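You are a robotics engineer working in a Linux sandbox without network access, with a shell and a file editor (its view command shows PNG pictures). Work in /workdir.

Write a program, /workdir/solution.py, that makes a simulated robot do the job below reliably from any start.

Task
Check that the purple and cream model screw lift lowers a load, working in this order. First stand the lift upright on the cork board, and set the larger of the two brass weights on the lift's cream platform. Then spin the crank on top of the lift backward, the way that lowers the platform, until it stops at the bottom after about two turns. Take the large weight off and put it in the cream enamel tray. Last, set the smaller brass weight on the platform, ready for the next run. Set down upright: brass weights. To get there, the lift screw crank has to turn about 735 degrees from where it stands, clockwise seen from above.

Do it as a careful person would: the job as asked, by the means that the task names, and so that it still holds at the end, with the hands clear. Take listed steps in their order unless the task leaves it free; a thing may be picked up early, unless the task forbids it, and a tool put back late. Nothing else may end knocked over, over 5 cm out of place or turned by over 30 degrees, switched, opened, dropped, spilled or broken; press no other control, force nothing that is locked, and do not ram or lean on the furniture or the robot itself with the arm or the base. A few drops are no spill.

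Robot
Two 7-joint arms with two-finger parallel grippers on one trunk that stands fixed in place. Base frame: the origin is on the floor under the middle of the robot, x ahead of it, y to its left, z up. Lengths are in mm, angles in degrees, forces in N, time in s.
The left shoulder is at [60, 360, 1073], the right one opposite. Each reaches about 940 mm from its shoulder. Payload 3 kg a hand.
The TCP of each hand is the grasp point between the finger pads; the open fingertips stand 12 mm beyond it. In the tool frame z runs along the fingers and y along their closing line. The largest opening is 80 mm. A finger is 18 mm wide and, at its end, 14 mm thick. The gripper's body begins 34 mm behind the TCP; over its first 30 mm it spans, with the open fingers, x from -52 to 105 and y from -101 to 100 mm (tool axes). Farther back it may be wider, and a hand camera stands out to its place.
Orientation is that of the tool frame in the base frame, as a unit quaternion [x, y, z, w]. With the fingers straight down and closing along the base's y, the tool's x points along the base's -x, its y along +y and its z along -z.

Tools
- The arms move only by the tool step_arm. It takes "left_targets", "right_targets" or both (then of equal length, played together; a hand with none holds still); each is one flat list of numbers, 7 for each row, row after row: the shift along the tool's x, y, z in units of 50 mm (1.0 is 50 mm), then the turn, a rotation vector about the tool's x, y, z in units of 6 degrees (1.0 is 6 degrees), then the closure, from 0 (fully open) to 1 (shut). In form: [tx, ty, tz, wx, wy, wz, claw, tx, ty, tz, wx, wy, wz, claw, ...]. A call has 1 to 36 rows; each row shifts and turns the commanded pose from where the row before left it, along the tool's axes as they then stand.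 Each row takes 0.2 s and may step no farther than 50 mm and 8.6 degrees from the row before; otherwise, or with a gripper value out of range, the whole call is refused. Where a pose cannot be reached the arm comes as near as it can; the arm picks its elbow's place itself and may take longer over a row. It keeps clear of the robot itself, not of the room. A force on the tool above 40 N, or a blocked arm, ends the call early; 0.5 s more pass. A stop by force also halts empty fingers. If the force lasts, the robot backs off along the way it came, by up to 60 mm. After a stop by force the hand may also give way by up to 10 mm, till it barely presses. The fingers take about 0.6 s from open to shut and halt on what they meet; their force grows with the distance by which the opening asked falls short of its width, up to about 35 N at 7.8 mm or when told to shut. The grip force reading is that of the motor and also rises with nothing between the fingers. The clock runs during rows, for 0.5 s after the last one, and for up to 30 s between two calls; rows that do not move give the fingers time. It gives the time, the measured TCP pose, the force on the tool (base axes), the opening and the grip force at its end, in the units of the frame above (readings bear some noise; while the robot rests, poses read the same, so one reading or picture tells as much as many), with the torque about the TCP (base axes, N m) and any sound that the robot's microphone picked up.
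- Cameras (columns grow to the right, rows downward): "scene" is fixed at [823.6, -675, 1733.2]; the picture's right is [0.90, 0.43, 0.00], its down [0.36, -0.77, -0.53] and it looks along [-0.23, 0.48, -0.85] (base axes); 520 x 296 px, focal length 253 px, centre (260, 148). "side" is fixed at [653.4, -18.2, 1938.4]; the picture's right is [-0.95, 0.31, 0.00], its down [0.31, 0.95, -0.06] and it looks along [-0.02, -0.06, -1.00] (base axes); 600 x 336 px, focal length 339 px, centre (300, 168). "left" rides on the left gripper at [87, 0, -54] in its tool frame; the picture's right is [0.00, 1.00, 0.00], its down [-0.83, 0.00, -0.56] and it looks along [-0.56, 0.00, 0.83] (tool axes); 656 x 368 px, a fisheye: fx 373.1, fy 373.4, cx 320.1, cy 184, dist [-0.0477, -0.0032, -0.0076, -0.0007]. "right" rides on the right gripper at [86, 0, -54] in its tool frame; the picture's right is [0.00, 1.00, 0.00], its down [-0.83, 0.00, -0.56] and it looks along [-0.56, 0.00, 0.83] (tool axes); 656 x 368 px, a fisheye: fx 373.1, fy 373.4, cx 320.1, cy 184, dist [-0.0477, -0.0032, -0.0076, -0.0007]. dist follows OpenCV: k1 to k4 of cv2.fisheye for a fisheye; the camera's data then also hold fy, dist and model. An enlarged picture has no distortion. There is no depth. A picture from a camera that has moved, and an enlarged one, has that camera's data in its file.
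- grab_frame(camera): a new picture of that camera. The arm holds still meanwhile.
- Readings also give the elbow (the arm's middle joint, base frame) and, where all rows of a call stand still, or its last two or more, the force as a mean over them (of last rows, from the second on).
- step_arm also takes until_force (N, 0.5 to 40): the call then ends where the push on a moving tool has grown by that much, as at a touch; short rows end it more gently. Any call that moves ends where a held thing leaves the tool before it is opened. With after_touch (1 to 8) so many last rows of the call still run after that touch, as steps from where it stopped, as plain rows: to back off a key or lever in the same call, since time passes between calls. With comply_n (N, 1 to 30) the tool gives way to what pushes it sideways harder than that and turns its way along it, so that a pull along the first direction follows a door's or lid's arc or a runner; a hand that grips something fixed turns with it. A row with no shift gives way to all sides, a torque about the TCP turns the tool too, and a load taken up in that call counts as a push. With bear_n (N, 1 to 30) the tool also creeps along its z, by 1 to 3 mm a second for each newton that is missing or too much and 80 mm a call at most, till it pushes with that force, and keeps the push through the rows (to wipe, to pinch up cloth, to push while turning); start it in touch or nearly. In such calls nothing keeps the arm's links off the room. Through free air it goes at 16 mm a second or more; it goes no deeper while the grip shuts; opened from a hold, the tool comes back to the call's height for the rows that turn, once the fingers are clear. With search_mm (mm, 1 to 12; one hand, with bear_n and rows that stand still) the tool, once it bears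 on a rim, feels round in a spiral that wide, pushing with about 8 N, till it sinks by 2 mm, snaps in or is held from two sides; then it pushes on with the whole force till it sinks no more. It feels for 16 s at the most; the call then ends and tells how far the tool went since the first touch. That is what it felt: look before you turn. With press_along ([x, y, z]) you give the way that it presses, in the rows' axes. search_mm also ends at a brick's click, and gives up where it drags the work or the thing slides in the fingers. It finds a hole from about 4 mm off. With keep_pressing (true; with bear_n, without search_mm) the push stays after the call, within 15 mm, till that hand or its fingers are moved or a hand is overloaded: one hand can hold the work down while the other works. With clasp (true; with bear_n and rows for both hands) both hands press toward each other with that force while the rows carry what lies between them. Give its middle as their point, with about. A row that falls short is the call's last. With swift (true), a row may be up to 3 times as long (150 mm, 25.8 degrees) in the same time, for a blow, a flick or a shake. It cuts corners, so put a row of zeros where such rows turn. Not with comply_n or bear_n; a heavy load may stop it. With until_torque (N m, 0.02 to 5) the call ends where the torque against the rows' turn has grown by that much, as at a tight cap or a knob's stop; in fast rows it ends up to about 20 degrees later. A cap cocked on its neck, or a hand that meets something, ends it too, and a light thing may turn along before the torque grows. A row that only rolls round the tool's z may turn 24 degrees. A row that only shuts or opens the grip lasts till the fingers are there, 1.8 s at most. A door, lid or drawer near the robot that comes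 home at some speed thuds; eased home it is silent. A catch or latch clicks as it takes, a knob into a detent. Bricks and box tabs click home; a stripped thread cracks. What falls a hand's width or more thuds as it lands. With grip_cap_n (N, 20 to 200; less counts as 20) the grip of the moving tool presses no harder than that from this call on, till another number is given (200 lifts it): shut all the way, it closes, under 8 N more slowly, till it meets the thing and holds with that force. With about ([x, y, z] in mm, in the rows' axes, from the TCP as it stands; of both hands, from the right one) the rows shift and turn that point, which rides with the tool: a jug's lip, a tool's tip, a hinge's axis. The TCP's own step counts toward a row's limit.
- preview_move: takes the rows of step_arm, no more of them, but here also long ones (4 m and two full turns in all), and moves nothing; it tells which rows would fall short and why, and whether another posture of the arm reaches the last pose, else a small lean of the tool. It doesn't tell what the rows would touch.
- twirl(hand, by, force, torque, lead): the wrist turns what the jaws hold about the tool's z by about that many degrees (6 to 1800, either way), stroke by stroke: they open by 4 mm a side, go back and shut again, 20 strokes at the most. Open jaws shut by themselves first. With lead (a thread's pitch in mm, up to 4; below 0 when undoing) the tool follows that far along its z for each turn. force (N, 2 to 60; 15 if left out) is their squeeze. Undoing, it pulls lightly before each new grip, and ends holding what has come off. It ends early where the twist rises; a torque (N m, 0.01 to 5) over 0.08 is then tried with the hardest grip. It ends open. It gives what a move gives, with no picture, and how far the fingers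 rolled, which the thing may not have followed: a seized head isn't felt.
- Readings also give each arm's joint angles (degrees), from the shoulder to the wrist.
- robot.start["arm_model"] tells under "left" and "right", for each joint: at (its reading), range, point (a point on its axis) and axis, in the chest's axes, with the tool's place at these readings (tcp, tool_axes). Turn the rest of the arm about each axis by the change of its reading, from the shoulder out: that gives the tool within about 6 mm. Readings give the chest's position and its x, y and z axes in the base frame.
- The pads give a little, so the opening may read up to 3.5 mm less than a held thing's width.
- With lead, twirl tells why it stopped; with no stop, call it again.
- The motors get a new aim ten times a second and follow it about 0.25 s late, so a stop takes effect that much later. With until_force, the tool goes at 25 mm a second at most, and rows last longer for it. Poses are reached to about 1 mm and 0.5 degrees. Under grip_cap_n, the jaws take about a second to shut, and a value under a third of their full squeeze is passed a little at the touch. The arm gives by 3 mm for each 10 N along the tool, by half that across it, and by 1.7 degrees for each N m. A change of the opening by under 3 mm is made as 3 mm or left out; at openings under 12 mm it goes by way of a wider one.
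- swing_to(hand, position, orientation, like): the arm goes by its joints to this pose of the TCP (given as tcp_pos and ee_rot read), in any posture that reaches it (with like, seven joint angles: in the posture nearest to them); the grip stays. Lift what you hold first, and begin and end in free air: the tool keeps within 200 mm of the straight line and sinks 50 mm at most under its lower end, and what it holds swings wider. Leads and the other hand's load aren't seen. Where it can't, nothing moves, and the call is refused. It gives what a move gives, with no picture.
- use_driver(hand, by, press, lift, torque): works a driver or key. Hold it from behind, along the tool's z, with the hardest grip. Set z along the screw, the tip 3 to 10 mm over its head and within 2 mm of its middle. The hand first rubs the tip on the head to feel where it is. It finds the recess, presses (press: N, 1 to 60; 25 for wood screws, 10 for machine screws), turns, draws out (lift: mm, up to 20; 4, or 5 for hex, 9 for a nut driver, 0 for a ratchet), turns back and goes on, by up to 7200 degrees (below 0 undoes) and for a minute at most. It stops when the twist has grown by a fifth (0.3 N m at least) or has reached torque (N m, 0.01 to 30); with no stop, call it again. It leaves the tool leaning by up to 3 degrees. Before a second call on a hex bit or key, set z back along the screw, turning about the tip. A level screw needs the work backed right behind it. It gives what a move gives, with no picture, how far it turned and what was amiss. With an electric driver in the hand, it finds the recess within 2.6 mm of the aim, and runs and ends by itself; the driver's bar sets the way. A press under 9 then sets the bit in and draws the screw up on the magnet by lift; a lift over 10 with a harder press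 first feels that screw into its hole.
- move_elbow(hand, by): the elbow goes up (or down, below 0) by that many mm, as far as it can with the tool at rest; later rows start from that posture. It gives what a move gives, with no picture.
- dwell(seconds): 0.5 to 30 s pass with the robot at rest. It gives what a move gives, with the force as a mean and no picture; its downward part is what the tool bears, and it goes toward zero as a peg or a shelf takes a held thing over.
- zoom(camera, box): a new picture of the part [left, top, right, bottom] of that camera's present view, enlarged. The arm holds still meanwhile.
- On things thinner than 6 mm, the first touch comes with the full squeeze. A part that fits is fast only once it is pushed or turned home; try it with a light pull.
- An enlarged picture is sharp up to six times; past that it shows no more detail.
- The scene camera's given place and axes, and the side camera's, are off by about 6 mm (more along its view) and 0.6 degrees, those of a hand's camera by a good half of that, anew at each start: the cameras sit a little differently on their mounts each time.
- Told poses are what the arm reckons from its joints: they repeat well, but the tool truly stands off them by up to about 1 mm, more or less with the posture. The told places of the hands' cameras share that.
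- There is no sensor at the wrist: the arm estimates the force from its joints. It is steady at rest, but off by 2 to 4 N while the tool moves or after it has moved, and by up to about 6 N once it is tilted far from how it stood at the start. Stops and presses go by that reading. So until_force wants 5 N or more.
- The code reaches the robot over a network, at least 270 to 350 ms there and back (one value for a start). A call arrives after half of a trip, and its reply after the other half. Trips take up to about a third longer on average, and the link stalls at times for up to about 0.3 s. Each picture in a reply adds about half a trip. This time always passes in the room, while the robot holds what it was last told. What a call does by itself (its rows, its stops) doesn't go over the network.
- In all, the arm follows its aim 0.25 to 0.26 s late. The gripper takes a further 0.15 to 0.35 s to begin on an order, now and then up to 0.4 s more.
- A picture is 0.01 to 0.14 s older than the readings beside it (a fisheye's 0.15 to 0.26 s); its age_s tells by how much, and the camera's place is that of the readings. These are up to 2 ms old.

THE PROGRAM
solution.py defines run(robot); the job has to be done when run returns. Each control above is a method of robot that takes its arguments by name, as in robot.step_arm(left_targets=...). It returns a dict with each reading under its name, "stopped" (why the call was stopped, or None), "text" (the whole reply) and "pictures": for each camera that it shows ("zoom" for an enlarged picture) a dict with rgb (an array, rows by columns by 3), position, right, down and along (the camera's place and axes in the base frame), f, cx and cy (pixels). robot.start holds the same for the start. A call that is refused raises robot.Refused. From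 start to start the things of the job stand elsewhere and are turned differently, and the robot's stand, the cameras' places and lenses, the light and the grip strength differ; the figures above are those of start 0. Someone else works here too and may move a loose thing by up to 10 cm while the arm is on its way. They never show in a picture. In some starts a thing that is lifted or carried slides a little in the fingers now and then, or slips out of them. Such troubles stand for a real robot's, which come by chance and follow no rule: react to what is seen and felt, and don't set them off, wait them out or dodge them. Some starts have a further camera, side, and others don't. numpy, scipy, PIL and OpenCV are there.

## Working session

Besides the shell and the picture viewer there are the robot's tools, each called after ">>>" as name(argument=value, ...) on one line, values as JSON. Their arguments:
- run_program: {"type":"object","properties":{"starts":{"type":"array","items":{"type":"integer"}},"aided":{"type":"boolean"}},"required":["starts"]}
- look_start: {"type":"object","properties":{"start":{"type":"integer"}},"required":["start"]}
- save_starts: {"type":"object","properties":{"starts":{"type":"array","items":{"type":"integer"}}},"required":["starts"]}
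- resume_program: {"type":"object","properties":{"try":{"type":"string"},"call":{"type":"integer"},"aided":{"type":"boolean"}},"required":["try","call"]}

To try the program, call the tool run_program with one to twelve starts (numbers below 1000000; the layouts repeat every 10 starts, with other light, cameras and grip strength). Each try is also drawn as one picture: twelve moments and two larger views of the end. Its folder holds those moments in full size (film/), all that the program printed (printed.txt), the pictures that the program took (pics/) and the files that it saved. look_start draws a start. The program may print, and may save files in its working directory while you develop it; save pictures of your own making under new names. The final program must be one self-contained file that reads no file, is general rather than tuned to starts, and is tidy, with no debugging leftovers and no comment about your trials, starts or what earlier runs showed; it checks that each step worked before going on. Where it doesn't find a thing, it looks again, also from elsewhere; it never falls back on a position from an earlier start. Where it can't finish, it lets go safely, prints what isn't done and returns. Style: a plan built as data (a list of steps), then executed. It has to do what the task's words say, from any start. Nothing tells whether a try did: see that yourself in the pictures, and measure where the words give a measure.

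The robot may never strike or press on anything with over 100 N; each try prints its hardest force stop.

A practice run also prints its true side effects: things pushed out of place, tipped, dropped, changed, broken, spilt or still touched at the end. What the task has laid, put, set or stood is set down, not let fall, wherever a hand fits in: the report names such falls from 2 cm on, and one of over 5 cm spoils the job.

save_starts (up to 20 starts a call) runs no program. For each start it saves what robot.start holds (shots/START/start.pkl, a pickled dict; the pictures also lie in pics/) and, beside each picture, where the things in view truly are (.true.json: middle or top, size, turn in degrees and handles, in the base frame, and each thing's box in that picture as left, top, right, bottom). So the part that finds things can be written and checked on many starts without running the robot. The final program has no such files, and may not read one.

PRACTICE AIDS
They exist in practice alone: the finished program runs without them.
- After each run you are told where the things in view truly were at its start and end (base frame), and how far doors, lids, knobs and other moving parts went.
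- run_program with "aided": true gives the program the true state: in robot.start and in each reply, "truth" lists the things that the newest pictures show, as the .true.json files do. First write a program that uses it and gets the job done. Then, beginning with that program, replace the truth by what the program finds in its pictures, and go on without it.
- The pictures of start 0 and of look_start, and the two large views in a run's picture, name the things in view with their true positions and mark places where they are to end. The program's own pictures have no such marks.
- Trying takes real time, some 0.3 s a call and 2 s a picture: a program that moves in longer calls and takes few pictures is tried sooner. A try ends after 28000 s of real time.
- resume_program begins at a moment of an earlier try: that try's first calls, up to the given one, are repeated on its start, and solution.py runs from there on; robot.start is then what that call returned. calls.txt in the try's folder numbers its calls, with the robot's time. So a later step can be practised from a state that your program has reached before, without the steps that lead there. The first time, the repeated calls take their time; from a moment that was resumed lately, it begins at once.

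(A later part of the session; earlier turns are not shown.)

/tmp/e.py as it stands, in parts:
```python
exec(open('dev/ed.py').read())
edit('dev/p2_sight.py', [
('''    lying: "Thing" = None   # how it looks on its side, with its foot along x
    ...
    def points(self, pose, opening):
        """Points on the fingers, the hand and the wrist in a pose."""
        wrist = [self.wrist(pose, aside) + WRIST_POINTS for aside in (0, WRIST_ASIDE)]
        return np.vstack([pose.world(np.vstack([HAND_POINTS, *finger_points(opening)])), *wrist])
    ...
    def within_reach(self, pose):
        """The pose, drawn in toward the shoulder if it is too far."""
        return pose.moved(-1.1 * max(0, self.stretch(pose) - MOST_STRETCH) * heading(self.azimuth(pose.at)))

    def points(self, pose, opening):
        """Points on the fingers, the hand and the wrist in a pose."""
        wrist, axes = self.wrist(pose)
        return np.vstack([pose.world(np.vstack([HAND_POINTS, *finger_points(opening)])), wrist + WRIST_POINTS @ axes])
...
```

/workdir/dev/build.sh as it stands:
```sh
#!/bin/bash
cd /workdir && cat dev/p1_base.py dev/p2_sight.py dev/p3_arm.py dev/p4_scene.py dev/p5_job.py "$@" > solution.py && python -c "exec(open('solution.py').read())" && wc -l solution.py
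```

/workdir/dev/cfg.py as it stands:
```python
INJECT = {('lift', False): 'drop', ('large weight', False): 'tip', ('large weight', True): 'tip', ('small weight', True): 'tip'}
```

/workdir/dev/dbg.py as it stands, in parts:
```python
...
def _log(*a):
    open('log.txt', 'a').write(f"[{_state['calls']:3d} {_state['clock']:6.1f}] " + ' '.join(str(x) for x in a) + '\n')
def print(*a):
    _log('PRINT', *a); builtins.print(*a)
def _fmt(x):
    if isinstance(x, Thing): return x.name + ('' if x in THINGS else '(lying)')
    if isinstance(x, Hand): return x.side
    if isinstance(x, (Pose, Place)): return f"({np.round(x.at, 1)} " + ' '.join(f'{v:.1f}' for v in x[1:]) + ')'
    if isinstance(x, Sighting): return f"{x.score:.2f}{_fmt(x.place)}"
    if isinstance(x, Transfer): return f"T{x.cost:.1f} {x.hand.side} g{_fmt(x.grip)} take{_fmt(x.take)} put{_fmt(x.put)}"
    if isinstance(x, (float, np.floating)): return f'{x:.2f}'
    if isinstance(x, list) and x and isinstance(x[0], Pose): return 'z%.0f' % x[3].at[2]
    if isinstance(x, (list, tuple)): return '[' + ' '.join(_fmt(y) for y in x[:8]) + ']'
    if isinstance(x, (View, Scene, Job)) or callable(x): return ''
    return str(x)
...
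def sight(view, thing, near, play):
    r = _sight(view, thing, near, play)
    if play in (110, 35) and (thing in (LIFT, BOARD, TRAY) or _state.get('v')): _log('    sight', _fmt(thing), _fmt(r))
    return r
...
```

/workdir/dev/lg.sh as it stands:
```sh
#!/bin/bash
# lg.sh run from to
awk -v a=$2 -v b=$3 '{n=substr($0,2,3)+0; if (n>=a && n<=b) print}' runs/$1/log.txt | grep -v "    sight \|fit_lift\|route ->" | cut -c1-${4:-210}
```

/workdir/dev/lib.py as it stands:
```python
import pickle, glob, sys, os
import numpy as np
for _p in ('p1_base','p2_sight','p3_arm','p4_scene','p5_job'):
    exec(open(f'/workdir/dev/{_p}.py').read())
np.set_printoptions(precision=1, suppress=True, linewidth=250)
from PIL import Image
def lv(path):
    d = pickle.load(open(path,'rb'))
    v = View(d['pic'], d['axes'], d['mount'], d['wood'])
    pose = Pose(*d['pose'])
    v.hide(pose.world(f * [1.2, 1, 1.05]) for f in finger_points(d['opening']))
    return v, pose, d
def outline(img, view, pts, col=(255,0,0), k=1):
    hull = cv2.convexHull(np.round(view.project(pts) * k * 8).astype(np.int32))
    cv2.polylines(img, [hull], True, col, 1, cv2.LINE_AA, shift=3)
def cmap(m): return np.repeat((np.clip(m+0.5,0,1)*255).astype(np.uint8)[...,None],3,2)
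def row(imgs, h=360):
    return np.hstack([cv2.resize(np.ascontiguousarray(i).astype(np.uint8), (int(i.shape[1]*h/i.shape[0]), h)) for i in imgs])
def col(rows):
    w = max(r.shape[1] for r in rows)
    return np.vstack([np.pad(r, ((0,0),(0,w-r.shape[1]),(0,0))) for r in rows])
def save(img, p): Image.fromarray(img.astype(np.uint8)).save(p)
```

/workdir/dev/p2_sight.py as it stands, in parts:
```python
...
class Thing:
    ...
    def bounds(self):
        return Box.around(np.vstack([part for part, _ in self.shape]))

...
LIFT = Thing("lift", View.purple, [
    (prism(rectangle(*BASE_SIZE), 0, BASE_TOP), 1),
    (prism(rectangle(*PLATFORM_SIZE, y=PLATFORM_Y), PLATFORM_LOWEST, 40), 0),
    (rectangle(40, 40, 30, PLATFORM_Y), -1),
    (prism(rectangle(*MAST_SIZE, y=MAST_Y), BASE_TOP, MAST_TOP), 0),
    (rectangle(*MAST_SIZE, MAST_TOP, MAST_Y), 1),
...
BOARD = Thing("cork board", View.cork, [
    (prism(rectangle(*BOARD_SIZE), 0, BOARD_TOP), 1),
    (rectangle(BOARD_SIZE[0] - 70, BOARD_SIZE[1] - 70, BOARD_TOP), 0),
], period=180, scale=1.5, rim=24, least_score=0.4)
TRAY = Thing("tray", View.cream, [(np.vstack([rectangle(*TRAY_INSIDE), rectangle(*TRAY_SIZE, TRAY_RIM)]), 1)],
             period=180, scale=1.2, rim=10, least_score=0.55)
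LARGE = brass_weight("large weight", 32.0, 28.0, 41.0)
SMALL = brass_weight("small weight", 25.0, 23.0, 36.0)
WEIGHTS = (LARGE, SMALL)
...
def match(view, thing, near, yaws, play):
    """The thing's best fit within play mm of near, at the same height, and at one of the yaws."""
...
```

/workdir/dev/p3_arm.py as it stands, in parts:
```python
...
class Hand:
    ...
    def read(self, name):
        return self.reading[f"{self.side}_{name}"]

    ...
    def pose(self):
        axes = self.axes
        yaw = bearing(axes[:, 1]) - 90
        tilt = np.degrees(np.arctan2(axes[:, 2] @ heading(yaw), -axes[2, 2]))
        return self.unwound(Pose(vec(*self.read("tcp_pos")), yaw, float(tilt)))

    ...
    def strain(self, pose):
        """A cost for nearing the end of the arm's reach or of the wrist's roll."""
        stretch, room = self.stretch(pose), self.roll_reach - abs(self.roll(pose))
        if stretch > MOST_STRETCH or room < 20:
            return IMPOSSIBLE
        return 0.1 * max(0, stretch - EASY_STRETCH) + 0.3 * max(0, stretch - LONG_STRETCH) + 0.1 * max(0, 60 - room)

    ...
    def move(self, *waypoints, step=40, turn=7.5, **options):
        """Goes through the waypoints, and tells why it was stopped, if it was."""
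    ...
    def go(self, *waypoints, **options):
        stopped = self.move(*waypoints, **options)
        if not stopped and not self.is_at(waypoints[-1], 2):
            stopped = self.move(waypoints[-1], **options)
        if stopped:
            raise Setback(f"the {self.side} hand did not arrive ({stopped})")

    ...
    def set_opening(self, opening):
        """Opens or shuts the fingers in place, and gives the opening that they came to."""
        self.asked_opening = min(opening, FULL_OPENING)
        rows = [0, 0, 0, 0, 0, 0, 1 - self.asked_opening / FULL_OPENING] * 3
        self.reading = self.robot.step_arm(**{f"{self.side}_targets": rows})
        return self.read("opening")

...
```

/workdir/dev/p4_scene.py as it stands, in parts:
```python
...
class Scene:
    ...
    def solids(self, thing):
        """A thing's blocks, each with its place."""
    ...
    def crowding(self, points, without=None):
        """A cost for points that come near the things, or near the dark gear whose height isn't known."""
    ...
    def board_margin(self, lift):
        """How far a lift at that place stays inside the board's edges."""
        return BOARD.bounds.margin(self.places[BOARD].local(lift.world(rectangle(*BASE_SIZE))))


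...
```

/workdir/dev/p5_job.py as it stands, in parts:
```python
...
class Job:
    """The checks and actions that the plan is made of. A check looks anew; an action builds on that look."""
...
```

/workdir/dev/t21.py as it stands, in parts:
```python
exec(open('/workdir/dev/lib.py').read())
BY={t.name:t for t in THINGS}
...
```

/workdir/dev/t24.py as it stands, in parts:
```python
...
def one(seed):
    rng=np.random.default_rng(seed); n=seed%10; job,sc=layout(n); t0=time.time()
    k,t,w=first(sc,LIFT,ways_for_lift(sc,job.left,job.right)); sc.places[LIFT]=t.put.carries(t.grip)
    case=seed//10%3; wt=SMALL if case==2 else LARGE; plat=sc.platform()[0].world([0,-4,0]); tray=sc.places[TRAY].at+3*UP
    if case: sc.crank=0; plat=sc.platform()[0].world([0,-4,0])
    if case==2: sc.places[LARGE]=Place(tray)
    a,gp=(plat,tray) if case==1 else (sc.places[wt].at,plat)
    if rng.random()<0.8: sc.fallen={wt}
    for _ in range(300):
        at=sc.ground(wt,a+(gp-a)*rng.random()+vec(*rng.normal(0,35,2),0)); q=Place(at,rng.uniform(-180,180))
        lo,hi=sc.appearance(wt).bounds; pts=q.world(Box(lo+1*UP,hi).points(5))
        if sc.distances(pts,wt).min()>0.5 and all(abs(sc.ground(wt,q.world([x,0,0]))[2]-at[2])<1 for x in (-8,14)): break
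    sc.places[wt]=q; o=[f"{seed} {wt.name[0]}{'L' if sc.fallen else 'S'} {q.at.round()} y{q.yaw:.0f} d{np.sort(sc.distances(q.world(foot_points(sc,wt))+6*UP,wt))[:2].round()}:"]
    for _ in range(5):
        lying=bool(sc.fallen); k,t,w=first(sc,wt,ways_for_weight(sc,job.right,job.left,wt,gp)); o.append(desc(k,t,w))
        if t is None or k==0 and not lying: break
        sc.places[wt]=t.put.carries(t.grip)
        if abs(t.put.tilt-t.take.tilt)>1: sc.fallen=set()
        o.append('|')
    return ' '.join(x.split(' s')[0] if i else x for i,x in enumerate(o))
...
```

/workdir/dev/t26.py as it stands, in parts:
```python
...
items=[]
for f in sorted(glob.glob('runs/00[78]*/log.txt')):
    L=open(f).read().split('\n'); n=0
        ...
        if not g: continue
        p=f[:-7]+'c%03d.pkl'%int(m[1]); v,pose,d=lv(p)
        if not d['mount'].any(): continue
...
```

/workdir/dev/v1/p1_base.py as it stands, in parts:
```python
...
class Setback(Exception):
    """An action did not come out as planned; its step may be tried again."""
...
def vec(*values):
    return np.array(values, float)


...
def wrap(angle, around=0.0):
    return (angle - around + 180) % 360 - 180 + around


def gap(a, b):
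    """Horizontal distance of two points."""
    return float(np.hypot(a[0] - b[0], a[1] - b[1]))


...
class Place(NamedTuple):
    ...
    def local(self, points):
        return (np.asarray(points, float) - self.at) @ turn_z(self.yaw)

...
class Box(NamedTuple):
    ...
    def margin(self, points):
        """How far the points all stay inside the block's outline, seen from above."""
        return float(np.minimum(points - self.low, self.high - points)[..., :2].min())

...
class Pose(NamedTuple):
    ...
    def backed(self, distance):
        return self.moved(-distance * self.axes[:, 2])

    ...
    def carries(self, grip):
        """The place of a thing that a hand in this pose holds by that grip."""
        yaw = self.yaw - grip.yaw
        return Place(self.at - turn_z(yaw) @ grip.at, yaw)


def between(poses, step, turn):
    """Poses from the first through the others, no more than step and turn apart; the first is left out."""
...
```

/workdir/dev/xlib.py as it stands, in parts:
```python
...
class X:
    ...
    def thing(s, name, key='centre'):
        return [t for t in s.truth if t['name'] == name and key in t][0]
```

```bash
cd /workdir; sed -i "s#edit('dev/#edit('#" /tmp/e.py; python /tmp/e.py && sed -i 's/sc.fallen={wt}/sc.postures[wt]=wt.toppled[0]/; s/if sc.fallen else/if not sc.stands(wt) else/; s/bool(sc.fallen)/not sc.stands(wt)/; s/sc.fallen=set()/sc.postures={}/' dev/t24.py && sed -i "s/'(lying)')/f'(lying{[p for w in WEIGHTS for p in w.toppled].index(x) % 2})')/" dev/dbg.py && cat dev/t16.py && python dev/t16.py; cat > dev/t27.py <<'E'
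# weight posture classification on stored view pairs
exec(open('/workdir/dev/lib.py').read())
import re
def one(a):
    f,n1,n2,name=a; out=[]
    (v1,_,d),(v2,_,d2)=lv(f+'c%03d.pkl'%n1),lv(f+'c%03d.pkl'%n2)
    w=LARGE if 'large' in name else SMALL; T=d2['truth'][name.replace(' ',' brass ')]
    tilt=T.get('tilt',0); z=T['centre'][2]-(w.bounds.high[2]/2 if tilt<20 else w.grip_width/2); near=vec(*T['centre'][:2],z)
    for p in [p for e in (w,WEIGHTS[w is LARGE]) for p in (e,*e.toppled)]:
        a,b=(sight(v,p,near,35) for v in (v1,v2)); turn=wrap(b.place.yaw-a.place.yaw)
        out.append(((a.score+b.score)/2-gap(a.place.at,b.place.at)/80-abs(turn)/300,a.place.yaw+turn/2,gap((a.place.at+b.place.at)/2,near)))
    s=np.array(out); k=0 if tilt<20 else 1 if tilt<105 else 2
    return f"{f[5:]}{n2} {name[0]} z{z:.0f} tilt {tilt} yaw {T['yaw']} margin {s[k,0]-np.delete(s[:,0],k).max():.2f} {(s[:,0]*100).round()} yaw {s[k,1]:.0f} err {s[k,2]:.1f}", s[k,0]-np.delete(s[:,0],k).max(), tilt
jobs=[]
for f in sorted(glob.glob(sys.argv[1]+'/log.txt')):
    ns=sorted(int(p[-7:-4]) for p in glob.glob(f[:-7]+'c[0-9][0-9][0-9].pkl'))
    for l in open(f):
        m=re.match(r'\[ *(\d+) .*find  right (\w+ weight)',l)
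        if m: i=ns.index(int(m[1])); jobs.append((f[:-7],ns[i-1],ns[i],m[2]))
from multiprocessing import Pool
with Pool(2) as p: r=p.map(one,jobs)
print(len(r),np.percentile([m for _,m,t in r if t<20],[0,5,25,50]).round(2).tolist())
for s,m,t in r:
    if m<0.1 or t>20: print(s)
E
time python dev/t27.py 'runs/00[78]*'
```

```text
exec(open('/workdir/dev/plan.py').read())
def one(n):
    job,sc=layout(n); t0=time.time()
    k,t,w=first(sc,LIFT,ways_for_lift(sc,job.left,job.right)); goal=t.put.carries(t.grip)
    o=[f"{n} {desc(k,t,w)} yaw{goal.yaw:.0f} m{sc.board_margin(goal):.0f} knob{knob_grip(job.right,goal)[1]} work{work_cost(job.right,goal):.0f} {time.time()-t0:.0f}s\n   "]
    sc.places[LIFT]=goal
    for wt,g in ((LARGE,'p'),(LARGE,'t'),(SMALL,'p')):
        if g=='t': sc.crank=0; sc.places[LARGE]=Place(sc.platform()[0].world([0,-4,0]))
        gp=sc.platform()[0].world([0,-4,0]) if g=='p' else sc.places[TRAY].at+3*UP; t0=time.time()
        o.append(desc(*first(sc,wt,ways_for_weight(sc,job.right,job.left,wt,gp)))+f" {time.time()-t0:.0f}s |"); sc.places[wt]=Place(gp)
    return ' '.join(o)
from multiprocessing import Pool
with Pool(5) as p: print(*p.map(one,range(10)),sep='\n')
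0 0l c10 t7>7 y-76>-19 s587/619 h28 l0 e0 yaw-19 m26 knob0 work1 4s
    0r c12 t27>27 y-0>69 s415/518 h28 l0 e70 4s | 0r c21 t27>27 y69>-7 s521/600 h40 l70 e0 3s | 0r c14 t27>27 y10>69 s645/521 h40 l70 e70 3s |
1 0l c17 t28>28 y31>-9 s432/632 h28 l0 e0 yaw-9 m27 knob30 work8 3s
    0r c13 t27>27 y-6>80 s402/646 h40 l70 e70 4s | 0r c23 t27>27 y80>3 s648/649 h40 l70 e0 2s | 0r c14 t27>27 y9>80 s516/648 h28 l0 e70 3s |
2 0l c39 t42>42 y-87>-22 s550/683 h28 l0 e0 yaw-22 m14 knob50 work17 3s
    0r c15 t27>27 y6>33 s583/657 h40 l0 e70 2s | 0r c27 t27>27 y65>73 s682/575 h40 l70 e0 3s | 0r c18 t27>27 y-1>33 s569/660 h40 l0 e70 2s |
3 0l c12 t-21>-21 y-55>-182 s596/533 h28 l0 e0 yaw-362 m31 knob5 work4 3s
    0r c12 t27>27 y-11>87 s444/570 h28 l70 e70 4s | 0r c22 t27>27 y87>-31 s573/569 h40 l70 e0 3s | 0r c13 t27>27 y25>87 s344/573 h28 l0 e70 3s |
4 0l c26 t42>42 y-19>-74 s491/671 h28 l0 e0 yaw-74 m20 knob50 work11 3s
    0r c10 t27>27 y22>18 s390/638 h28 l0 e70 3s | 0r c20 t27>27 y14>22 s641/434 h40 l70 e0 3s | 0r c12 t27>27 y36>18 s531/640 h28 l0 e70 2s |
5 0l c21 t14>14 y-145>-7 s639/652 h28 l0 e0 yaw-7 m26 knob35 work11 4s
    0r c14 t27>27 y34>83 s453/662 h28 l0 e70 3s | 0r c24 t27>27 y83>6 s664/453 h40 l70 e0 3s | 0r c16 t27>27 y33>83 s448/664 h28 l70 e70 3s |
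6 0l c16 t42>42 y-59>-74 s381/640 h28 l0 e0 yaw-74 m30 knob35 work7 4s
    0r c12 t27>27 y-41>18 s433/600 h28 l0 e70 4s | 0r c22 t27>27 y14>80 s604/498 h40 l70 e0 3s | 0r c11 t27>27 y23>18 s445/603 h28 l0 e70 3s |
7 0l c13 t14>14 y-65>-6 s505/630 h28 l0 e0 yaw-6 m27 knob15 work5 4s
    0r c12 t27>27 y9>85 s574/604 h28 l0 e70 3s | 0r c22 t27>27 y81>23 s601/468 h40 l70 e0 3s | 0r c14 t27>27 y32>85 s446/606 h28 l0 e70 3s |
8 0l c20 t42>42 y-79>-62 s539/673 h28 l0 e0 yaw-62 m24 knob35 work7 4s
    0r c10 t27>27 y-5>27 s503/600 h28 l0 e70 4s | 0r c28 t22>22 y31>-57 s614/679 h40 l70 e0 3s | 0r c12 t27>27 y7>27 s471/603 h28 l0 e70 3s |
9 0l c30 t42>42 y28>-68 s399/684 h28 l0 e0 yaw-68 m16 knob50 work9 3s
    0r c9 t27>27 y8>22 s409/633 h28 l0 e70 3s | 0r c19 t27>27 y22>-1 s636/518 h40 l70 e0 3s | 0r c11 t27>27 y33>22 s538/636 h28 l0 e70 3s |
88 [0.14, 0.15, 0.17, 0.19]
007_start14/209 l z760 tilt 90 yaw -8.0 margin 0.06 [54. 77. 71. 39. 10.  7.] yaw 82 err 3.7
007_start14/215 l z760 tilt 90 yaw -8.0 margin 0.07 [55. 78. 71. 43.  2.  9.] yaw 82 err 4.4
007_start14/221 l z760 tilt 90 yaw -8.0 margin 0.07 [53. 81. 74. 46.  3.  8.] yaw 81 err 3.5
007_start14/227 l z760 tilt 90 yaw -8.0 margin 0.08 [52. 77. 70. 46.  4.  8.] yaw 81 err 3.4
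007_start14/233 l z760 tilt 90 yaw -8.0 margin 0.06 [54. 75. 69. 39. 11.  6.] yaw 82 err 3.5
007_start14/239 l z760 tilt 90 yaw -8.0 margin 0.06 [55. 75. 69. 41. 10.  8.] yaw 82 err 3.3
008_start100/106 l z760 tilt 128 yaw 140.0 margin 0.20 [ 60.  57.  80.  37. -13. -21.] yaw -148 err 2.4
008_start100/124 l z760 tilt 128 yaw 140.0 margin 0.26 [52. 53. 79. 42.  4. 24.] yaw -131 err 2.5
008_start100/138 l z760 tilt 90 yaw 157.0 margin 0.22 [61. 83. 57. 22.  3. 20.] yaw -113 err 2.4
008_start100/295 l z760 tilt 90 yaw 163.0 margin 0.31 [55. 86. 16. 35. -5. 19.] yaw -108 err 2.9
008_start100/308 l z760 tilt 90 yaw 163.0 margin 0.23 [57. 86. 64. 23. -3. 22.] yaw -108 err 2.7
008_start100/321 l z760 tilt 90 yaw 163.0 margin 0.20 [56. 86. 66. 23. -2. 24.] yaw -108 err 2.9
008_start100/334 l z760 tilt 90 yaw 163.0 margin 0.23 [58. 87. 64. 35. -3. 23.] yaw -108 err 2.9
008_start100/347 l z760 tilt 90 yaw 163.0 margin 0.23 [57. 87. 64. 24. -2. 23.] yaw -107 err 2.9
008_start100/360 l z760 tilt 90 yaw 163.0 margin 0.23 [57. 87. 64. 23. -3. 24.] yaw -108 err 2.7
008_start104/158 l z760 tilt 128 yaw 154.0 margin 0.20 [ 58.  61.  81.  35.  36. -17.] yaw -159 err 1.7
008_start104/180 l z760 tilt 128 yaw -161.0 margin 0.24 [60. 42. 85. 40. 23. 38.] yaw 175 err 1.7
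008_start104/210 l z760 tilt 90 yaw -77.0 margin 0.26 [ 57.  84.  58.  41.  -4. -25.] yaw -167 err 2.2
008_start107/105 l z760 tilt 90 yaw -70.0 margin 0.26 [60. 86. 61. 43. 17.  2.] yaw -162 err 3.9
008_start107/129 l z760 tilt 90 yaw -81.0 margin 0.23 [57. 84. 61. 43. 12. -5.] yaw -172 err 2.8
008_start107/152 l z760 tilt 90 yaw -91.0 margin 0.23 [ 57.  84.  60.  41. -12. -21.] yaw 179 err 3.3
real	2m1.509s
user	3m46.357s
sys	0m10.603s
```

```bash
cd /workdir; cat > dev/inj.py <<'E'


# ======== dev injector
_rng = np.random.default_rng(); _done = set()
_carry = Job.carry
def _edge(sc, thing, at):
    return min(abs(box.margin(place.local(at))) for other in (BOARD, TRAY, LIFT) if other is not thing for place, box in sc.solids(other)[:2 if other is LIFT else 1])
def _inject(job, thing, transfer, waypoints, what):
    _, hand, grip, take, put = transfer
    job.take(thing, transfer)
    path = between([hand.pose, *waypoints], 4, 1.5); sc = job.scene
    ks = list(range(4, len(path)))
    if thing is LIFT:
        ks = [k for k in ks if -110 < sc.board_margin(path[k].carries(grip)) < -30] or ks
    elif what == 'edge':
        ks = [k for k in ks if _edge(sc, thing, path[k].carries(grip).at) < 7] or ks
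    elif what == 'tip':
        ks = [k for k in ks if all(sc.crowding(hand.points(path[k]._replace(tilt=t), 50), thing) < 20 and hand.strain(path[k]._replace(tilt=t)) < 5 for t in (0, -20, -40))]
        if not ks: what, ks = 'drop', range(4, len(path))
    k = int(_rng.choice(ks)); hand.go(*path[k % 4:k + 1:4], step=17, turn=6)
    if what == 'tip': hand.go(hand.pose._replace(tilt=grip.tilt - 66))
    _log('INJECT', _fmt(hand.pose), what)
    hand.set_opening(thing.grip_width + 14); hand.robot.dwell(seconds=1.0)
    hand.move(hand.within_reach(hand.pose.backed(30))); hand.set_opening(0)
    sc.places[thing] = path[k].carries(grip)
    raise Setback('injected drop')
def _carry2(job, thing, transfer, waypoints):
    key = (thing.name, job.scene.crank < 100)
    what = INJECT.get(key)
    if what and key not in _done:
        _done.add(key); _inject(job, thing, transfer, waypoints, what)
    return _carry(job, thing, transfer, waypoints)
Job.carry = _carry2
E
echo "INJECT = {('lift', False): 'edge', ('large weight', False): 'edge', ('large weight', True): 'edge', ('small weight', True): 'edge'}" > dev/cfg.py; dev/build.sh dev/dbg.py dev/inj.py dev/cfg.py
```

```text
1483 solution.py
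```

>>> run_program(starts=[110,112,114,117,115,113], aided=true)

```text
start 110: the program ran to its end; ended at 678 s after 342 calls; force stops 0; side effects: lift on the floor; lift was dropped, not set down; picture: runs/009_start110/film.png
truly, at the start (base frame, mm): model screw lift middle [710.0, 232.0, 831.0], turned -76.0 degrees; cork work board top [672.0, -121.0, 768.0], turned 75.0 degrees; large brass weight middle [619.0, -361.0, 780.0], turned 64.0 degrees; lift deck top [699.0, 229.0, 798.0], turned -76.0 degrees; lift screw crank middle [753.0, 229.0, 878.0], turned to 734.8 degrees (shut 0.0, open 2160.0); enamel parts tray top [808.0, -458.0, 763.0], turned -84.0 degrees; small brass weight middle [716.0, 86.0, 778.0], turned -66.0 degrees; cork work board middle [672.0, -121.0, 764.0], turned 76.0 degrees; lift platform middle [723.0, 235.0, 797.0], slid to 16.3 (shut 0.0, open 49.0)
truly, at the end (base frame, mm): model screw lift middle [559.0, 414.0, 71.0], turned -133.0 degrees; cork work board top [672.0, -121.0, 768.0], turned 75.0 degrees; large brass weight middle [619.0, -361.0, 780.0], turned 64.0 degrees; lift deck top [551.0, 421.0, 37.0], turned -133.0 degrees; lift screw crank middle [573.0, 386.0, 118.0], turned to 684.4 degrees (shut 0.0, open 2160.0); enamel parts tray top [808.0, -458.0, 763.0], turned -84.0 degrees; small brass weight middle [716.0, 86.0, 778.0], turned -66.0 degrees
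truly, parts that move: lift screw crank turns from 0 (shut) to 2160 (open) degrees: 734.8 at the start, 684.4 to 734.8 on the way, 684.4 at the end; lift platform slides from 0 (shut) to 49 (open) mm: 16.3 at the start, 16.3 to 16.3 on the way, 16.3 at the end; electric motor reversing lever turns from 0 (shut) to 28 (open) degrees: 0 at the start, 0 to 0 on the way, 0 at the end; outer terminal nut turns from 0 (shut) to 360 (open) degrees: -0 at the start, -0 to -0 on the way, -0 at the end; outer terminal nut neck slides from 0 (shut) to 1 (open) mm: 0 at the start, 0 to 0 on the way, 0 at the end; electric motor shaft turns from 0 (shut) to 360 (open) degrees: 0 at the start, 0 to 0 on the way, 0 at the end; inner terminal nut turns from 0 (shut) to 360 (open) degrees: 0 at the start, 0 to 0 on the way, 0 at the end; inner terminal nut neck slides from 0 (shut) to 1 (open) mm: 0 at the start, 0 to 0 on the way, 0 at the end
Setback in 'stand the lift on the cork board': injected drop
Setback in 'stand the lift on the cork board': the lift did not come to rest where it should
Setback in 'stand the lift on the cork board': the lift is not to be seen
Setback in 'stand the lift on the cork board': the lift is not to be seen
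Setback in 'stand the lift on the cork board': the lift is not to be seen
Setback in 'stand the lift on the cork board': the lift is not to be seen
Setback in 'stand the lift on the cork board': the lift is not to be seen
Setback in 'stand the lift on the cork board': the lift is not to be seen
Setback in 'stand the lift on the cork board': the lift is not to be seen
Setback in 'stand the lift on the cork board': the lift is not to be seen
Setback in 'stand the lift on the cork board': the lift is not to be seen
Not done: stand the lift on the cork board; set the large weight on the platform; crank the platform down to its stop; put the large weight in the tray; see that the lift is still on the board; set the small weight on the platform

start 112: the program ran to its end; ended at 826 s after 407 calls; force stops 0; side effects: none; picture: runs/009_start112/film.png
truly, at the start (base frame, mm): model screw lift middle [660.0, 90.0, 831.0], turned -87.0 degrees; cork work board top [850.0, -100.0, 768.0], turned -91.0 degrees; large brass weight middle [791.0, -277.0, 780.0], turned -164.0 degrees; lift deck top [649.0, 89.0, 798.0], turned -87.0 degrees; lift screw crank middle [701.0, 79.0, 878.0], turned to 734.8 degrees (shut 0.0, open 2160.0); enamel parts tray top [717.0, -442.0, 763.0], turned -3.0 degrees; small brass weight middle [720.0, -83.0, 778.0], turned -60.0 degrees; lift platform middle [673.0, 91.0, 797.0], slid to 16.3 (shut 0.0, open 49.0)
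truly, at the end (base frame, mm): model screw lift middle [849.0, -117.0, 839.0], turned -31.0 degrees; cork work board top [850.0, -101.0, 768.0], turned -91.0 degrees; large brass weight middle [717.0, -444.0, 784.0], turned -33.0 degrees; lift deck top [844.0, -126.0, 789.0], turned -31.0 degrees; lift screw crank middle [880.0, -92.0, 886.0], turned to -0.0 degrees (shut 0.0, open 2160.0); enamel parts tray top [717.0, -443.0, 763.0], turned -3.0 degrees; small brass weight middle [842.0, -131.0, 807.0], turned 65.0 degrees; enamel parts tray middle [717.0, -443.0, 772.0], turned -1.0 degrees
truly, parts that move: lift screw crank turns from 0 (shut) to 2160 (open) degrees: 734.8 at the start, 0 to 735 on the way, -0 at the end; lift platform slides from 0 (shut) to 49 (open) mm: 16.3 at the start, -0 to 16.3 on the way, -0 at the end; electric motor shaft turns from 0 (shut) to 360 (open) degrees: 0 at the start, 0 to 0 on the way, 0 at the end; electric motor reversing lever turns from 0 (shut) to 28 (open) degrees: 0 at the start, 0 to 0 on the way, 0 at the end; outer terminal nut neck slides from 0 (shut) to 1 (open) mm: 0 at the start, 0 to 0 on the way, 0 at the end; outer terminal nut turns from 0 (shut) to 360 (open) degrees: -0 at the start, -0 to -0 on the way, -0 at the end; inner terminal nut turns from 0 (shut) to 360 (open) degrees: 0 at the start, 0 to 0 on the way, 0 at the end; nickel motor brake lever turns from 0 (shut) to 20 (open) degrees: -0 at the start, -0 to -0 on the way, -0 at the end
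Setback in 'stand the lift on the cork board': the lift is no longer where it was
Setback in 'set the large weight on the platform': injected drop
Setback in 'put the large weight in the tray': injected drop
Setback in 'put the large weight in the tray': the fingers did not close on the large weight
Setback in 'set the small weight on the platform': injected drop
All steps are done.

start 114: the program ran to its end; ended at 935 s after 461 calls; force stops 0; side effects: weight on the floor; picture: runs/009_start114/film.png
truly, at the start (base frame, mm): model screw lift middle [762.0, 252.0, 831.0], turned -19.0 degrees; cork work board top [808.0, 2.0, 768.0], turned -85.0 degrees; large brass weight middle [554.0, -161.0, 780.0], turned 54.0 degrees; lift deck top [758.0, 241.0, 798.0], turned -19.0 degrees; lift screw crank middle [788.0, 286.0, 878.0], turned to 734.8 degrees (shut 0.0, open 2160.0); enamel parts tray top [630.0, -424.0, 763.0], turned 126.0 degrees; small brass weight middle [614.0, 37.0, 778.0], turned 155.0 degrees; enamel parts tray middle [630.0, -424.0, 772.0], turned 128.0 degrees
truly, at the end (base frame, mm): model screw lift middle [799.0, -1.0, 839.0], turned -91.0 degrees; cork work board top [807.0, 2.0, 768.0], turned -85.0 degrees; large brass weight middle [629.0, -426.0, 784.0], turned -179.0 degrees; lift deck top [788.0, 0.0, 789.0], turned -91.0 degrees; lift screw crank middle [836.0, -15.0, 886.0], turned to 0.0 degrees (shut 0.0, open 2160.0); enamel parts tray top [629.0, -425.0, 763.0], turned 126.0 degrees; small brass weight middle [321.0, -191.0, 18.0], turned 68.0 degrees
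truly, parts that move: lift screw crank turns from 0 (shut) to 2160 (open) degrees: 734.8 at the start, -0 to 734.8 on the way, 0 at the end; lift platform slides from 0 (shut) to 49 (open) mm: 16.3 at the start, -0 to 16.3 on the way, 0 at the end; electric motor reversing lever turns from 0 (shut) to 28 (open) degrees: 0 at the start, 0 to 0 on the way, 0 at the end; electric motor shaft turns from 0 (shut) to 360 (open) degrees: 0 at the start, 0 to 0 on the way, 0 at the end; nickel motor reversing lever turns from 0 (shut) to 24 (open) degrees: -0 at the start, -0 to -0 on the way, -0 at the end; nickel motor brake lever turns from 0 (shut) to 20 (open) degrees: -0 at the start, -0 to -0 on the way, -0 at the end; outer terminal nut turns from 0 (shut) to 360 (open) degrees: -0 at the start, -0 to -0 on the way, -0 at the end; outer terminal nut neck slides from 0 (shut) to 1 (open) mm: 0 at the start, 0 to 0 on the way, 0 at the end
Setback in 'stand the lift on the cork board': the lift is no longer where it was
Setback in 'set the large weight on the platform': injected drop
Setback in 'put the large weight in the tray': injected drop
Setback in 'set the small weight on the platform': injected drop
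Setback in 'set the small weight on the platform': the right hand did not arrive (out of reach)
Setback in 'set the small weight on the platform': there is no way to carry the small weight
Setback in 'set the small weight on the platform': there is no way to carry the small weight
Setback in 'set the small weight on the platform': there is no way to carry the small weight
Setback in 'set the small weight on the platform': there is no way to carry the small weight
Setback in 'set the small weight on the platform': the right hand did not arrive (out of reach)
Setback in 'set the small weight on the platform': the right hand did not arrive (out of reach)
Setback in 'set the small weight on the platform': the right hand did not arrive (out of reach)
Setback in 'set the small weight on the platform': the right hand did not arrive (out of reach)
Setback in 'set the small weight on the platform': the right hand did not arrive (out of reach)
Not done: set the small weight on the platform

start 117: the program ran to its end; ended at 685 s after 346 calls; force stops 0; side effects: none; picture: runs/009_start117/film.png
truly, at the start (base frame, mm): model screw lift middle [653.0, 229.0, 831.0], turned -65.0 degrees; cork work board top [736.0, -59.0, 768.0], turned 86.0 degrees; large brass weight middle [777.0, -244.0, 780.0], turned -37.0 degrees; lift deck top [643.0, 224.0, 798.0], turned -65.0 degrees; lift screw crank middle [695.0, 234.0, 878.0], turned to 734.8 degrees (shut 0.0, open 2160.0); enamel parts tray top [667.0, -409.0, 763.0], turned -50.0 degrees; small brass weight middle [560.0, -42.0, 778.0], turned -88.0 degrees; cork work board middle [736.0, -59.0, 764.0], turned 87.0 degrees; lift platform middle [665.0, 234.0, 797.0], slid to 16.3 (shut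 0.0, open 49.0); enamel parts tray middle [667.0, -409.0, 772.0], turned -48.0 degrees
truly, at the end (base frame, mm): model screw lift middle [732.0, -71.0, 839.0], turned -9.0 degrees; cork work board top [736.0, -59.0, 768.0], turned 86.0 degrees; large brass weight middle [666.0, -410.0, 784.0], turned 56.0 degrees; lift deck top [730.0, -82.0, 789.0], turned -9.0 degrees; lift screw crank middle [751.0, -37.0, 886.0], turned to -0.0 degrees (shut 0.0, open 2160.0); enamel parts tray top [667.0, -409.0, 763.0], turned -50.0 degrees; small brass weight middle [730.0, -84.0, 807.0], turned 75.0 degrees; enamel parts tray middle [667.0, -409.0, 772.0], turned -48.0 degrees
truly, parts that move: lift screw crank turns from 0 (shut) to 2160 (open) degrees: 734.8 at the start, -0 to 734.8 on the way, -0 at the end; lift platform slides from 0 (shut) to 49 (open) mm: 16.3 at the start, -0 to 16.3 on the way, -0 at the end; electric motor reversing lever turns from 0 (shut) to 28 (open) degrees: 0 at the start, 0 to 0 on the way, 0 at the end; outer terminal nut turns from 0 (shut) to 360 (open) degrees: -0 at the start, -0 to -0 on the way, -0 at the end; outer terminal nut neck slides from 0 (shut) to 1 (open) mm: 0 at the start, 0 to 0 on the way, 0 at the end; electric motor shaft turns from 0 (shut) to 360 (open) degrees: 0 at the start, 0 to 0 on the way, 0 at the end; nickel motor reversing lever turns from 0 (shut) to 24 (open) degrees: -0 at the start, -0 to -0 on the way, -0 at the end; inner terminal nut turns from 0 (shut) to 360 (open) degrees: 0 at the start, 0 to 0 on the way, 0 at the end
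Setback in 'stand the lift on the cork board': injected drop
Setback in 'set the large weight on the platform': injected drop
Setback in 'put the large weight in the tray': injected drop
Setback in 'set the small weight on the platform': injected drop
All steps are done.

start 115: the program ran to its end; ended at 675 s after 341 calls; force stops 0; side effects: none; picture: runs/009_start115/film.png
truly, at the start (base frame, mm): model screw lift middle [678.0, 186.0, 831.0], turned -145.0 degrees; cork work board top [799.0, -39.0, 768.0], turned -174.0 degrees; large brass weight middle [613.0, -132.0, 780.0], turned 143.0 degrees; lift deck top [672.0, 195.0, 798.0], turned -145.0 degrees; lift screw crank middle [690.0, 145.0, 878.0], turned to 734.8 degrees (shut 0.0, open 2160.0); enamel parts tray top [657.0, -418.0, 763.0], turned 113.0 degrees; small brass weight middle [556.0, -33.0, 778.0], turned -83.0 degrees; lift platform middle [685.0, 175.0, 797.0], slid to 16.3 (shut 0.0, open 49.0); enamel parts tray middle [657.0, -418.0, 772.0], turned 115.0 degrees; cork work board middle [799.0, -39.0, 764.0], turned -173.0 degrees
truly, at the end (base frame, mm): model screw lift middle [784.0, -39.0, 839.0], turned -11.0 degrees; cork work board top [799.0, -39.0, 768.0], turned -174.0 degrees; large brass weight middle [658.0, -418.0, 784.0], turned 177.0 degrees; lift deck top [781.0, -50.0, 789.0], turned -11.0 degrees; lift screw crank middle [804.0, -6.0, 886.0], turned to -0.0 degrees (shut 0.0, open 2160.0); enamel parts tray top [657.0, -418.0, 763.0], turned 113.0 degrees; small brass weight middle [781.0, -54.0, 807.0], turned 53.0 degrees; enamel parts tray middle [657.0, -418.0, 772.0], turned 115.0 degrees
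truly, parts that move: lift screw crank turns from 0 (shut) to 2160 (open) degrees: 734.8 at the start, -0 to 734.8 on the way, -0 at the end; lift platform slides from 0 (shut) to 49 (open) mm: 16.3 at the start, -0 to 16.3 on the way, -0 at the end; electric motor reversing lever turns from 0 (shut) to 28 (open) degrees: 0 at the start, 0 to 0 on the way, 0 at the end; electric motor shaft turns from 0 (shut) to 360 (open) degrees: 0 at the start, 0 to 0 on the way, 0 at the end; smooth black clockwork motor drive shaft turns from 0 (shut) to 360 (open) degrees: 0 at the start, 0 to 0 on the way, 0 at the end; outer terminal nut turns from 0 (shut) to 360 (open) degrees: -0 at the start, -0 to -0 on the way, -0 at the end; outer terminal nut neck slides from 0 (shut) to 1 (open) mm: 0 at the start, 0 to 0 on the way, 0 at the end; nickel motor reversing lever turns from 0 (shut) to 24 (open) degrees: -0 at the start, -0 to -0 on the way, -0 at the end
Setback in 'stand the lift on the cork board': the left hand did not arrive (stopped in row 7 (left hand): the held thing left the tool; the commanded pose is now the measured one)
Setback in 'set the large weight on the platform': the right hand did not arrive (stopped in row 5 (right hand): the held thing left the tool; the commanded pose is now the measured one)
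Setback in 'put the large weight in the tray': injected drop
Setback in 'set the small weight on the platform': injected drop
Setback in 'set the small weight on the platform': the right hand did not arrive (stopped in row 4 (right hand): the held thing left the tool; the commanded pose is now the measured one)
All steps are done.

start 113: the program ran to its end; ended at 722 s after 379 calls; force stops 0; side effects: none; picture: runs/009_start113/film.png
truly, at the start (base frame, mm): model screw lift middle [676.0, 264.0, 831.0], turned 125.0 degrees; cork work board top [689.0, -26.0, 768.0], turned -175.0 degrees; large brass weight middle [638.0, -477.0, 780.0], turned -139.0 degrees; lift deck top [685.0, 270.0, 798.0], turned 125.0 degrees; lift screw crank middle [635.0, 251.0, 878.0], turned to 734.8 degrees (shut 0.0, open 2160.0); enamel parts tray top [766.0, -295.0, 763.0], turned -140.0 degrees; small brass weight middle [497.0, -158.0, 778.0], turned -141.0 degrees; lift platform middle [665.0, 256.0, 797.0], slid to 16.3 (shut 0.0, open 49.0); enamel parts tray middle [766.0, -295.0, 772.0], turned -138.0 degrees; cork work board middle [689.0, -26.0, 764.0], turned -174.0 degrees; electric motor shaft middle [834.0, 293.0, 792.0], turned to 0.0 degrees (shut 0.0, open 360.0); electric motor reversing lever middle [842.0, 221.0, 799.0], turned to 0.0 degrees (shut 0.0, open 28.0); electric motor middle [847.0, 265.0, 792.0], turned -90.0 degrees; medium perforated strip middle [765.0, 450.0, 761.0], turned -86.0 degrees
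truly, at the end (base frame, mm): model screw lift middle [675.0, -34.0, 839.0], turned -11.0 degrees; cork work board top [688.0, -28.0, 768.0], turned -174.0 degrees; large brass weight middle [763.0, -296.0, 784.0], turned -118.0 degrees; lift deck top [673.0, -45.0, 789.0], turned -11.0 degrees; lift screw crank middle [695.0, 0.0, 886.0], turned to -0.0 degrees (shut 0.0, open 2160.0); enamel parts tray top [766.0, -295.0, 763.0], turned -140.0 degrees; small brass weight middle [673.0, -46.0, 807.0], turned -46.0 degrees; enamel parts tray middle [766.0, -295.0, 772.0], turned -138.0 degrees; medium perforated strip middle [765.0, 450.0, 761.0], turned -86.0 degrees
truly, parts that move: lift screw crank turns from 0 (shut) to 2160 (open) degrees: 734.8 at the start, -0 to 735 on the way, -0 at the end; lift platform slides from 0 (shut) to 49 (open) mm: 16.3 at the start, -0 to 16.3 on the way, -0 at the end; electric motor shaft turns from 0 (shut) to 360 (open) degrees: 0 at the start, 0 to 0 on the way, 0 at the end; electric motor reversing lever turns from 0 (shut) to 28 (open) degrees: 0 at the start, 0 to 0 on the way, 0 at the end; nickel motor reversing lever turns from 0 (shut) to 24 (open) degrees: -0 at the start, -0 to -0 on the way, -0 at the end; nickel motor brake lever turns from 0 (shut) to 20 (open) degrees: -0 at the start, -0 to -0 on the way, -0 at the end; outer terminal nut turns from 0 (shut) to 360 (open) degrees: -0 at the start, -0 to -0 on the way, -0 at the end; outer terminal nut neck slides from 0 (shut) to 1 (open) mm: 0 at the start, 0 to 0 on the way, 0 at the end
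Setback in 'stand the lift on the cork board': injected drop
Setback in 'stand the lift on the cork board': the lift is no longer where it was
Setback in 'set the large weight on the platform': injected drop
Setback in 'put the large weight in the tray': injected drop
Setback in 'put the large weight in the tray': the fingers did not close on the large weight
Setback in 'set the small weight on the platform': injected drop
All steps are done.
```

```bash
cd /workdir; dev/lg.sh 009_start110 10 70 220 | head -60; echo =====; grep -n "INJECT" runs/009_start114/log.txt
```

```text
[ 12   27.1]   crank_travel -> 734.50 
[ 12   27.1]   find  left lift -> ([710.4 229.4 759.9] -76.0) 
[ 14   30.8]   find  left cork board -> ([ 672.8 -121.8  760. ] 76.0) 
[ 14   30.8]   transfers -> [9.5, 10.0, 10.0] 
[ 18   38.0]   confirm lift 0.86 [0. 0. 0.]
[ 19   41.7]    arm left 4 {'until_force': 10} stop: - [736.7, 278.2, 941.0] F [-0.1, -1.0, -1.0] o 62.9 J [-10  31  17  97  -2  51 -69] 
[ 20   41.7]   confirm lift 0.85 [0. 0. 0.]
[ 21   45.4]    arm left 4 {'until_force': 10} stop: - [738.3, 271.0, 887.5] F [0.2, -1.5, 1.2] o 62.9 J [ -8  36  16  98  -4  45 -68] 
[ 22   45.4]   confirm lift 0.90 [0. 0. 0.]
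[ 23   48.0]    arm left 3 {} stop: - [738.3, 271.1, 887.7] F [0.6, -1.3, 1.5] o 25.5 J [ -8  36  16  98  -4  46 -68] 
[ 24   49.6]    TRUTH model screw lift [710.0, 232.0, 831.0] -> [710.0, 233.0, 852.0] -75.0 tilt 0
[ 25   49.6]   sag lift 0.88 [0. 0. 0.]
[ 26   54.5]    TRUTH model screw lift [711.0, 232.0, 852.0] -> [588.0, 66.0, 858.0] -24.0 tilt 0
[ 26   54.5] INJECT ([573.3 111.2 915.2] -24.0 7.1) edge
[ 27   56.2]    TRUTH model screw lift [588.0, 66.0, 858.0] -> [591.0, 70.0, 835.0] -24.0 tilt 4
[ 27   56.2]    TRUTH crank 733.0
[ 30   61.7]    arm left 3 {} stop: - [569.3, 112.3, 945.1] F [1.1, -3.1, 0.1] o 0.0 J [ 13  10  13 128  -4  35   5] 
[ 30   61.7] PRINT Setback in 'stand the lift on the cork board': injected drop
[ 30   61.7] let_go 
[ 31   63.1]    arm left 3 {} stop: - [569.3, 112.3, 945.1] F [1.1, -3.1, 0.0] o 0.0 J [ 13  10  13 128  -4  35   5] 
[ 34   67.0]   crank_travel -> 1458.50 
[ 34   67.0]   find  left lift -> ([591.3  69.6 763.4] -24.2) 
[ 36   70.3]   find  left cork board -> ([ 672.3 -125.2  760. ] 77.0) 
[ 36   70.3]   transfers -> [9.6, 9.6, 10.0] 1.7s
[ 37   70.3] carry  lift T9.6 left g([-34.  37. 127.] 0.0 14.0) take([575.5 117.3 890.4] -24.2 14.0) put([649.9 -59.9 895. ] -9.0 14.0) z915
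[ 39   75.8]   confirm lift 0.62 [0. 0. 0.]
[ 40   79.6]    arm left 4 {'until_force': 10} stop: - [563.2, 122.5, 942.8] F [0.7, -2.1, 1.6] o 63.7 J [ 10   7  15 135  -5  23   5] 
[ 41   79.6]   confirm lift 0.64 [0. 0. 0.]
[ 42   83.4]    arm left 4 {'until_force': 10} stop: - [575.3, 118.0, 891.0] F [0.3, -1.8, -2.0] o 63.7 J [ 12  16  12 133 -10  18   8] 
[ 43   83.4]   confirm lift 0.71 [ 0. -6.  0.]
[ 44   86.2]    TRUTH model screw lift [591.0, 70.0, 835.0] -> [590.0, 67.0, 835.0] -30.0 tilt 6
[ 44   86.2]    arm left 3 {} stop: - [575.2, 117.7, 891.2] F [-0.8, -2.7, -0.8] o 25.2 J [ 11  16  13 133  -9  18   8] 
[ 45   87.9]    TRUTH model screw lift [590.0, 67.0, 835.0] -> [586.0, 69.0, 852.0] -31.0 tilt 1
[ 46   87.9]   sag lift 0.72 [ 0.  0. -2.]
[ 47   90.8]    TRUTH model screw lift [586.0, 69.0, 852.0] -> [630.0, -16.0, 856.0] -24.0 tilt 0
[ 48   90.8]   sag lift 0.77 [ 0.  0. -2.]
[ 49   93.8]    TRUTH model screw lift [629.0, -17.0, 855.0] -> [659.0, -105.0, 852.0] -21.0 tilt 9
[ 50   93.8]   sag lift 0.37 [ 0.  0. -4.]
[ 51   95.5]    TRUTH model screw lift [658.0, -105.0, 852.0] -> [659.0, -104.0, 855.0] -20.0 tilt 10
[ 52   95.5]   sag lift 0.35 [ 0.  0. -4.]
[ 53   98.0]    TRUTH model screw lift [659.0, -104.0, 854.0] -> [659.0, -104.0, 850.0] -20.0 tilt 10
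[ 53   98.0]    arm left 13 {'until_force': 6.0} stop: stopped in row 4 (left hand): the force on the tool changed by as much as w [650.0, -60.3, 914.9] F [1.8, -0.5, -2.9] o 25.0 J [ 29  35   8  95 -18  39  40] 
[ 54   98.0]   sag lift 0.37 [ 0.  0. -4.]
[ 55  100.1]    TRUTH model screw lift [659.0, -104.0, 850.0] -> [659.0, -104.0, 850.0] -21.0 tilt 9
[ 55  100.1]    arm left 12 {'until_force': 6.0} stop: stopped in row 3 (left hand): the force on the tool changed by as much as w [649.8, -59.8, 914.4] F [0.8, -2.2, -3.0] o 25.0 J [ 29  35   8  95 -18  39  40] 
[ 56  100.1]   sag lift 0.36 [ 0.  0. -4.]
[ 57  102.2]    TRUTH model screw lift [659.0, -103.0, 850.0] -> [660.0, -104.0, 849.0] -21.0 tilt 8
[ 57  102.2]    arm left 11 {'until_force': 6.0} stop: stopped in row 4 (left hand): the force on the tool changed by as much as w [649.8, -59.5, 913.2] F [1.2, -3.2, -4.4] o 25.0 J [ 29  35   8  96 -18  38  40] 
[ 58  102.2]   sag lift 0.41 [ 0.  0. -4.]
[ 59  104.3]    arm left 3 {} stop: - [650.2, -59.4, 913.3] F [1.4, -3.5, -4.2] o 25.0 J [ 29  35   8  95 -18  38  39] 
[ 60  104.3]   sag lift 0.40 [ 0.  0. -4.]
[ 61  108.8]    TRUTH model screw lift [660.0, -104.0, 849.0] -> [572.0, 71.0, 843.0] -37.0 tilt 9
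[ 61  108.8] PRINT Setback in 'stand the lift on the cork board': the lift did not come to rest where it should
[ 61  108.8] let_go 
[ 62  110.3]    arm left 3 {} stop: - [575.6, 117.0, 907.4] F [0.3, -2.2, -5.1] o 25.0 J [ 10  14  15 133  -9  20   7] 
[ 63  112.3]    TRUTH model screw lift [572.0, 72.0, 843.0] -> [574.0, 71.0, 838.0] -38.0 tilt 6
[ 63  112.3]    arm left 36 {'until_force': 6.0} stop: stopped in row 5 (left hand): the force on the tool changed by as much as w [575.2, 117.7, 900.5] F [-0.5, -0.3, -4.0] o 25.0 J [ 10  15  14 133 -11  19   8] 
[ 64  114.1]    TRUTH model screw lift [574.0, 71.0, 838.0] -> [572.0, 67.0, 836.0] -38.0 tilt 5
[ 65  116.0]    TRUTH model screw lift [572.0, 67.0, 836.0] -> [535.0, 95.0, 939.0] -45.0 tilt 19
[ 66  118.0]    TRUTH model screw lift [535.0, 95.0, 939.0] -> [555.0, 408.0, 82.0] -127.0 tilt 12
=====
78:[ 73  137.6] INJECT ([712.1 -38.9 806.1] 17.4 27.2) edge
213:[220  444.4] INJECT ([ 643.3 -355.3  819.2] 18.3 26.9) edge
288:[301  596.3] INJECT ([747.7   1.5 822. ] -1.6 27.1) edge
```

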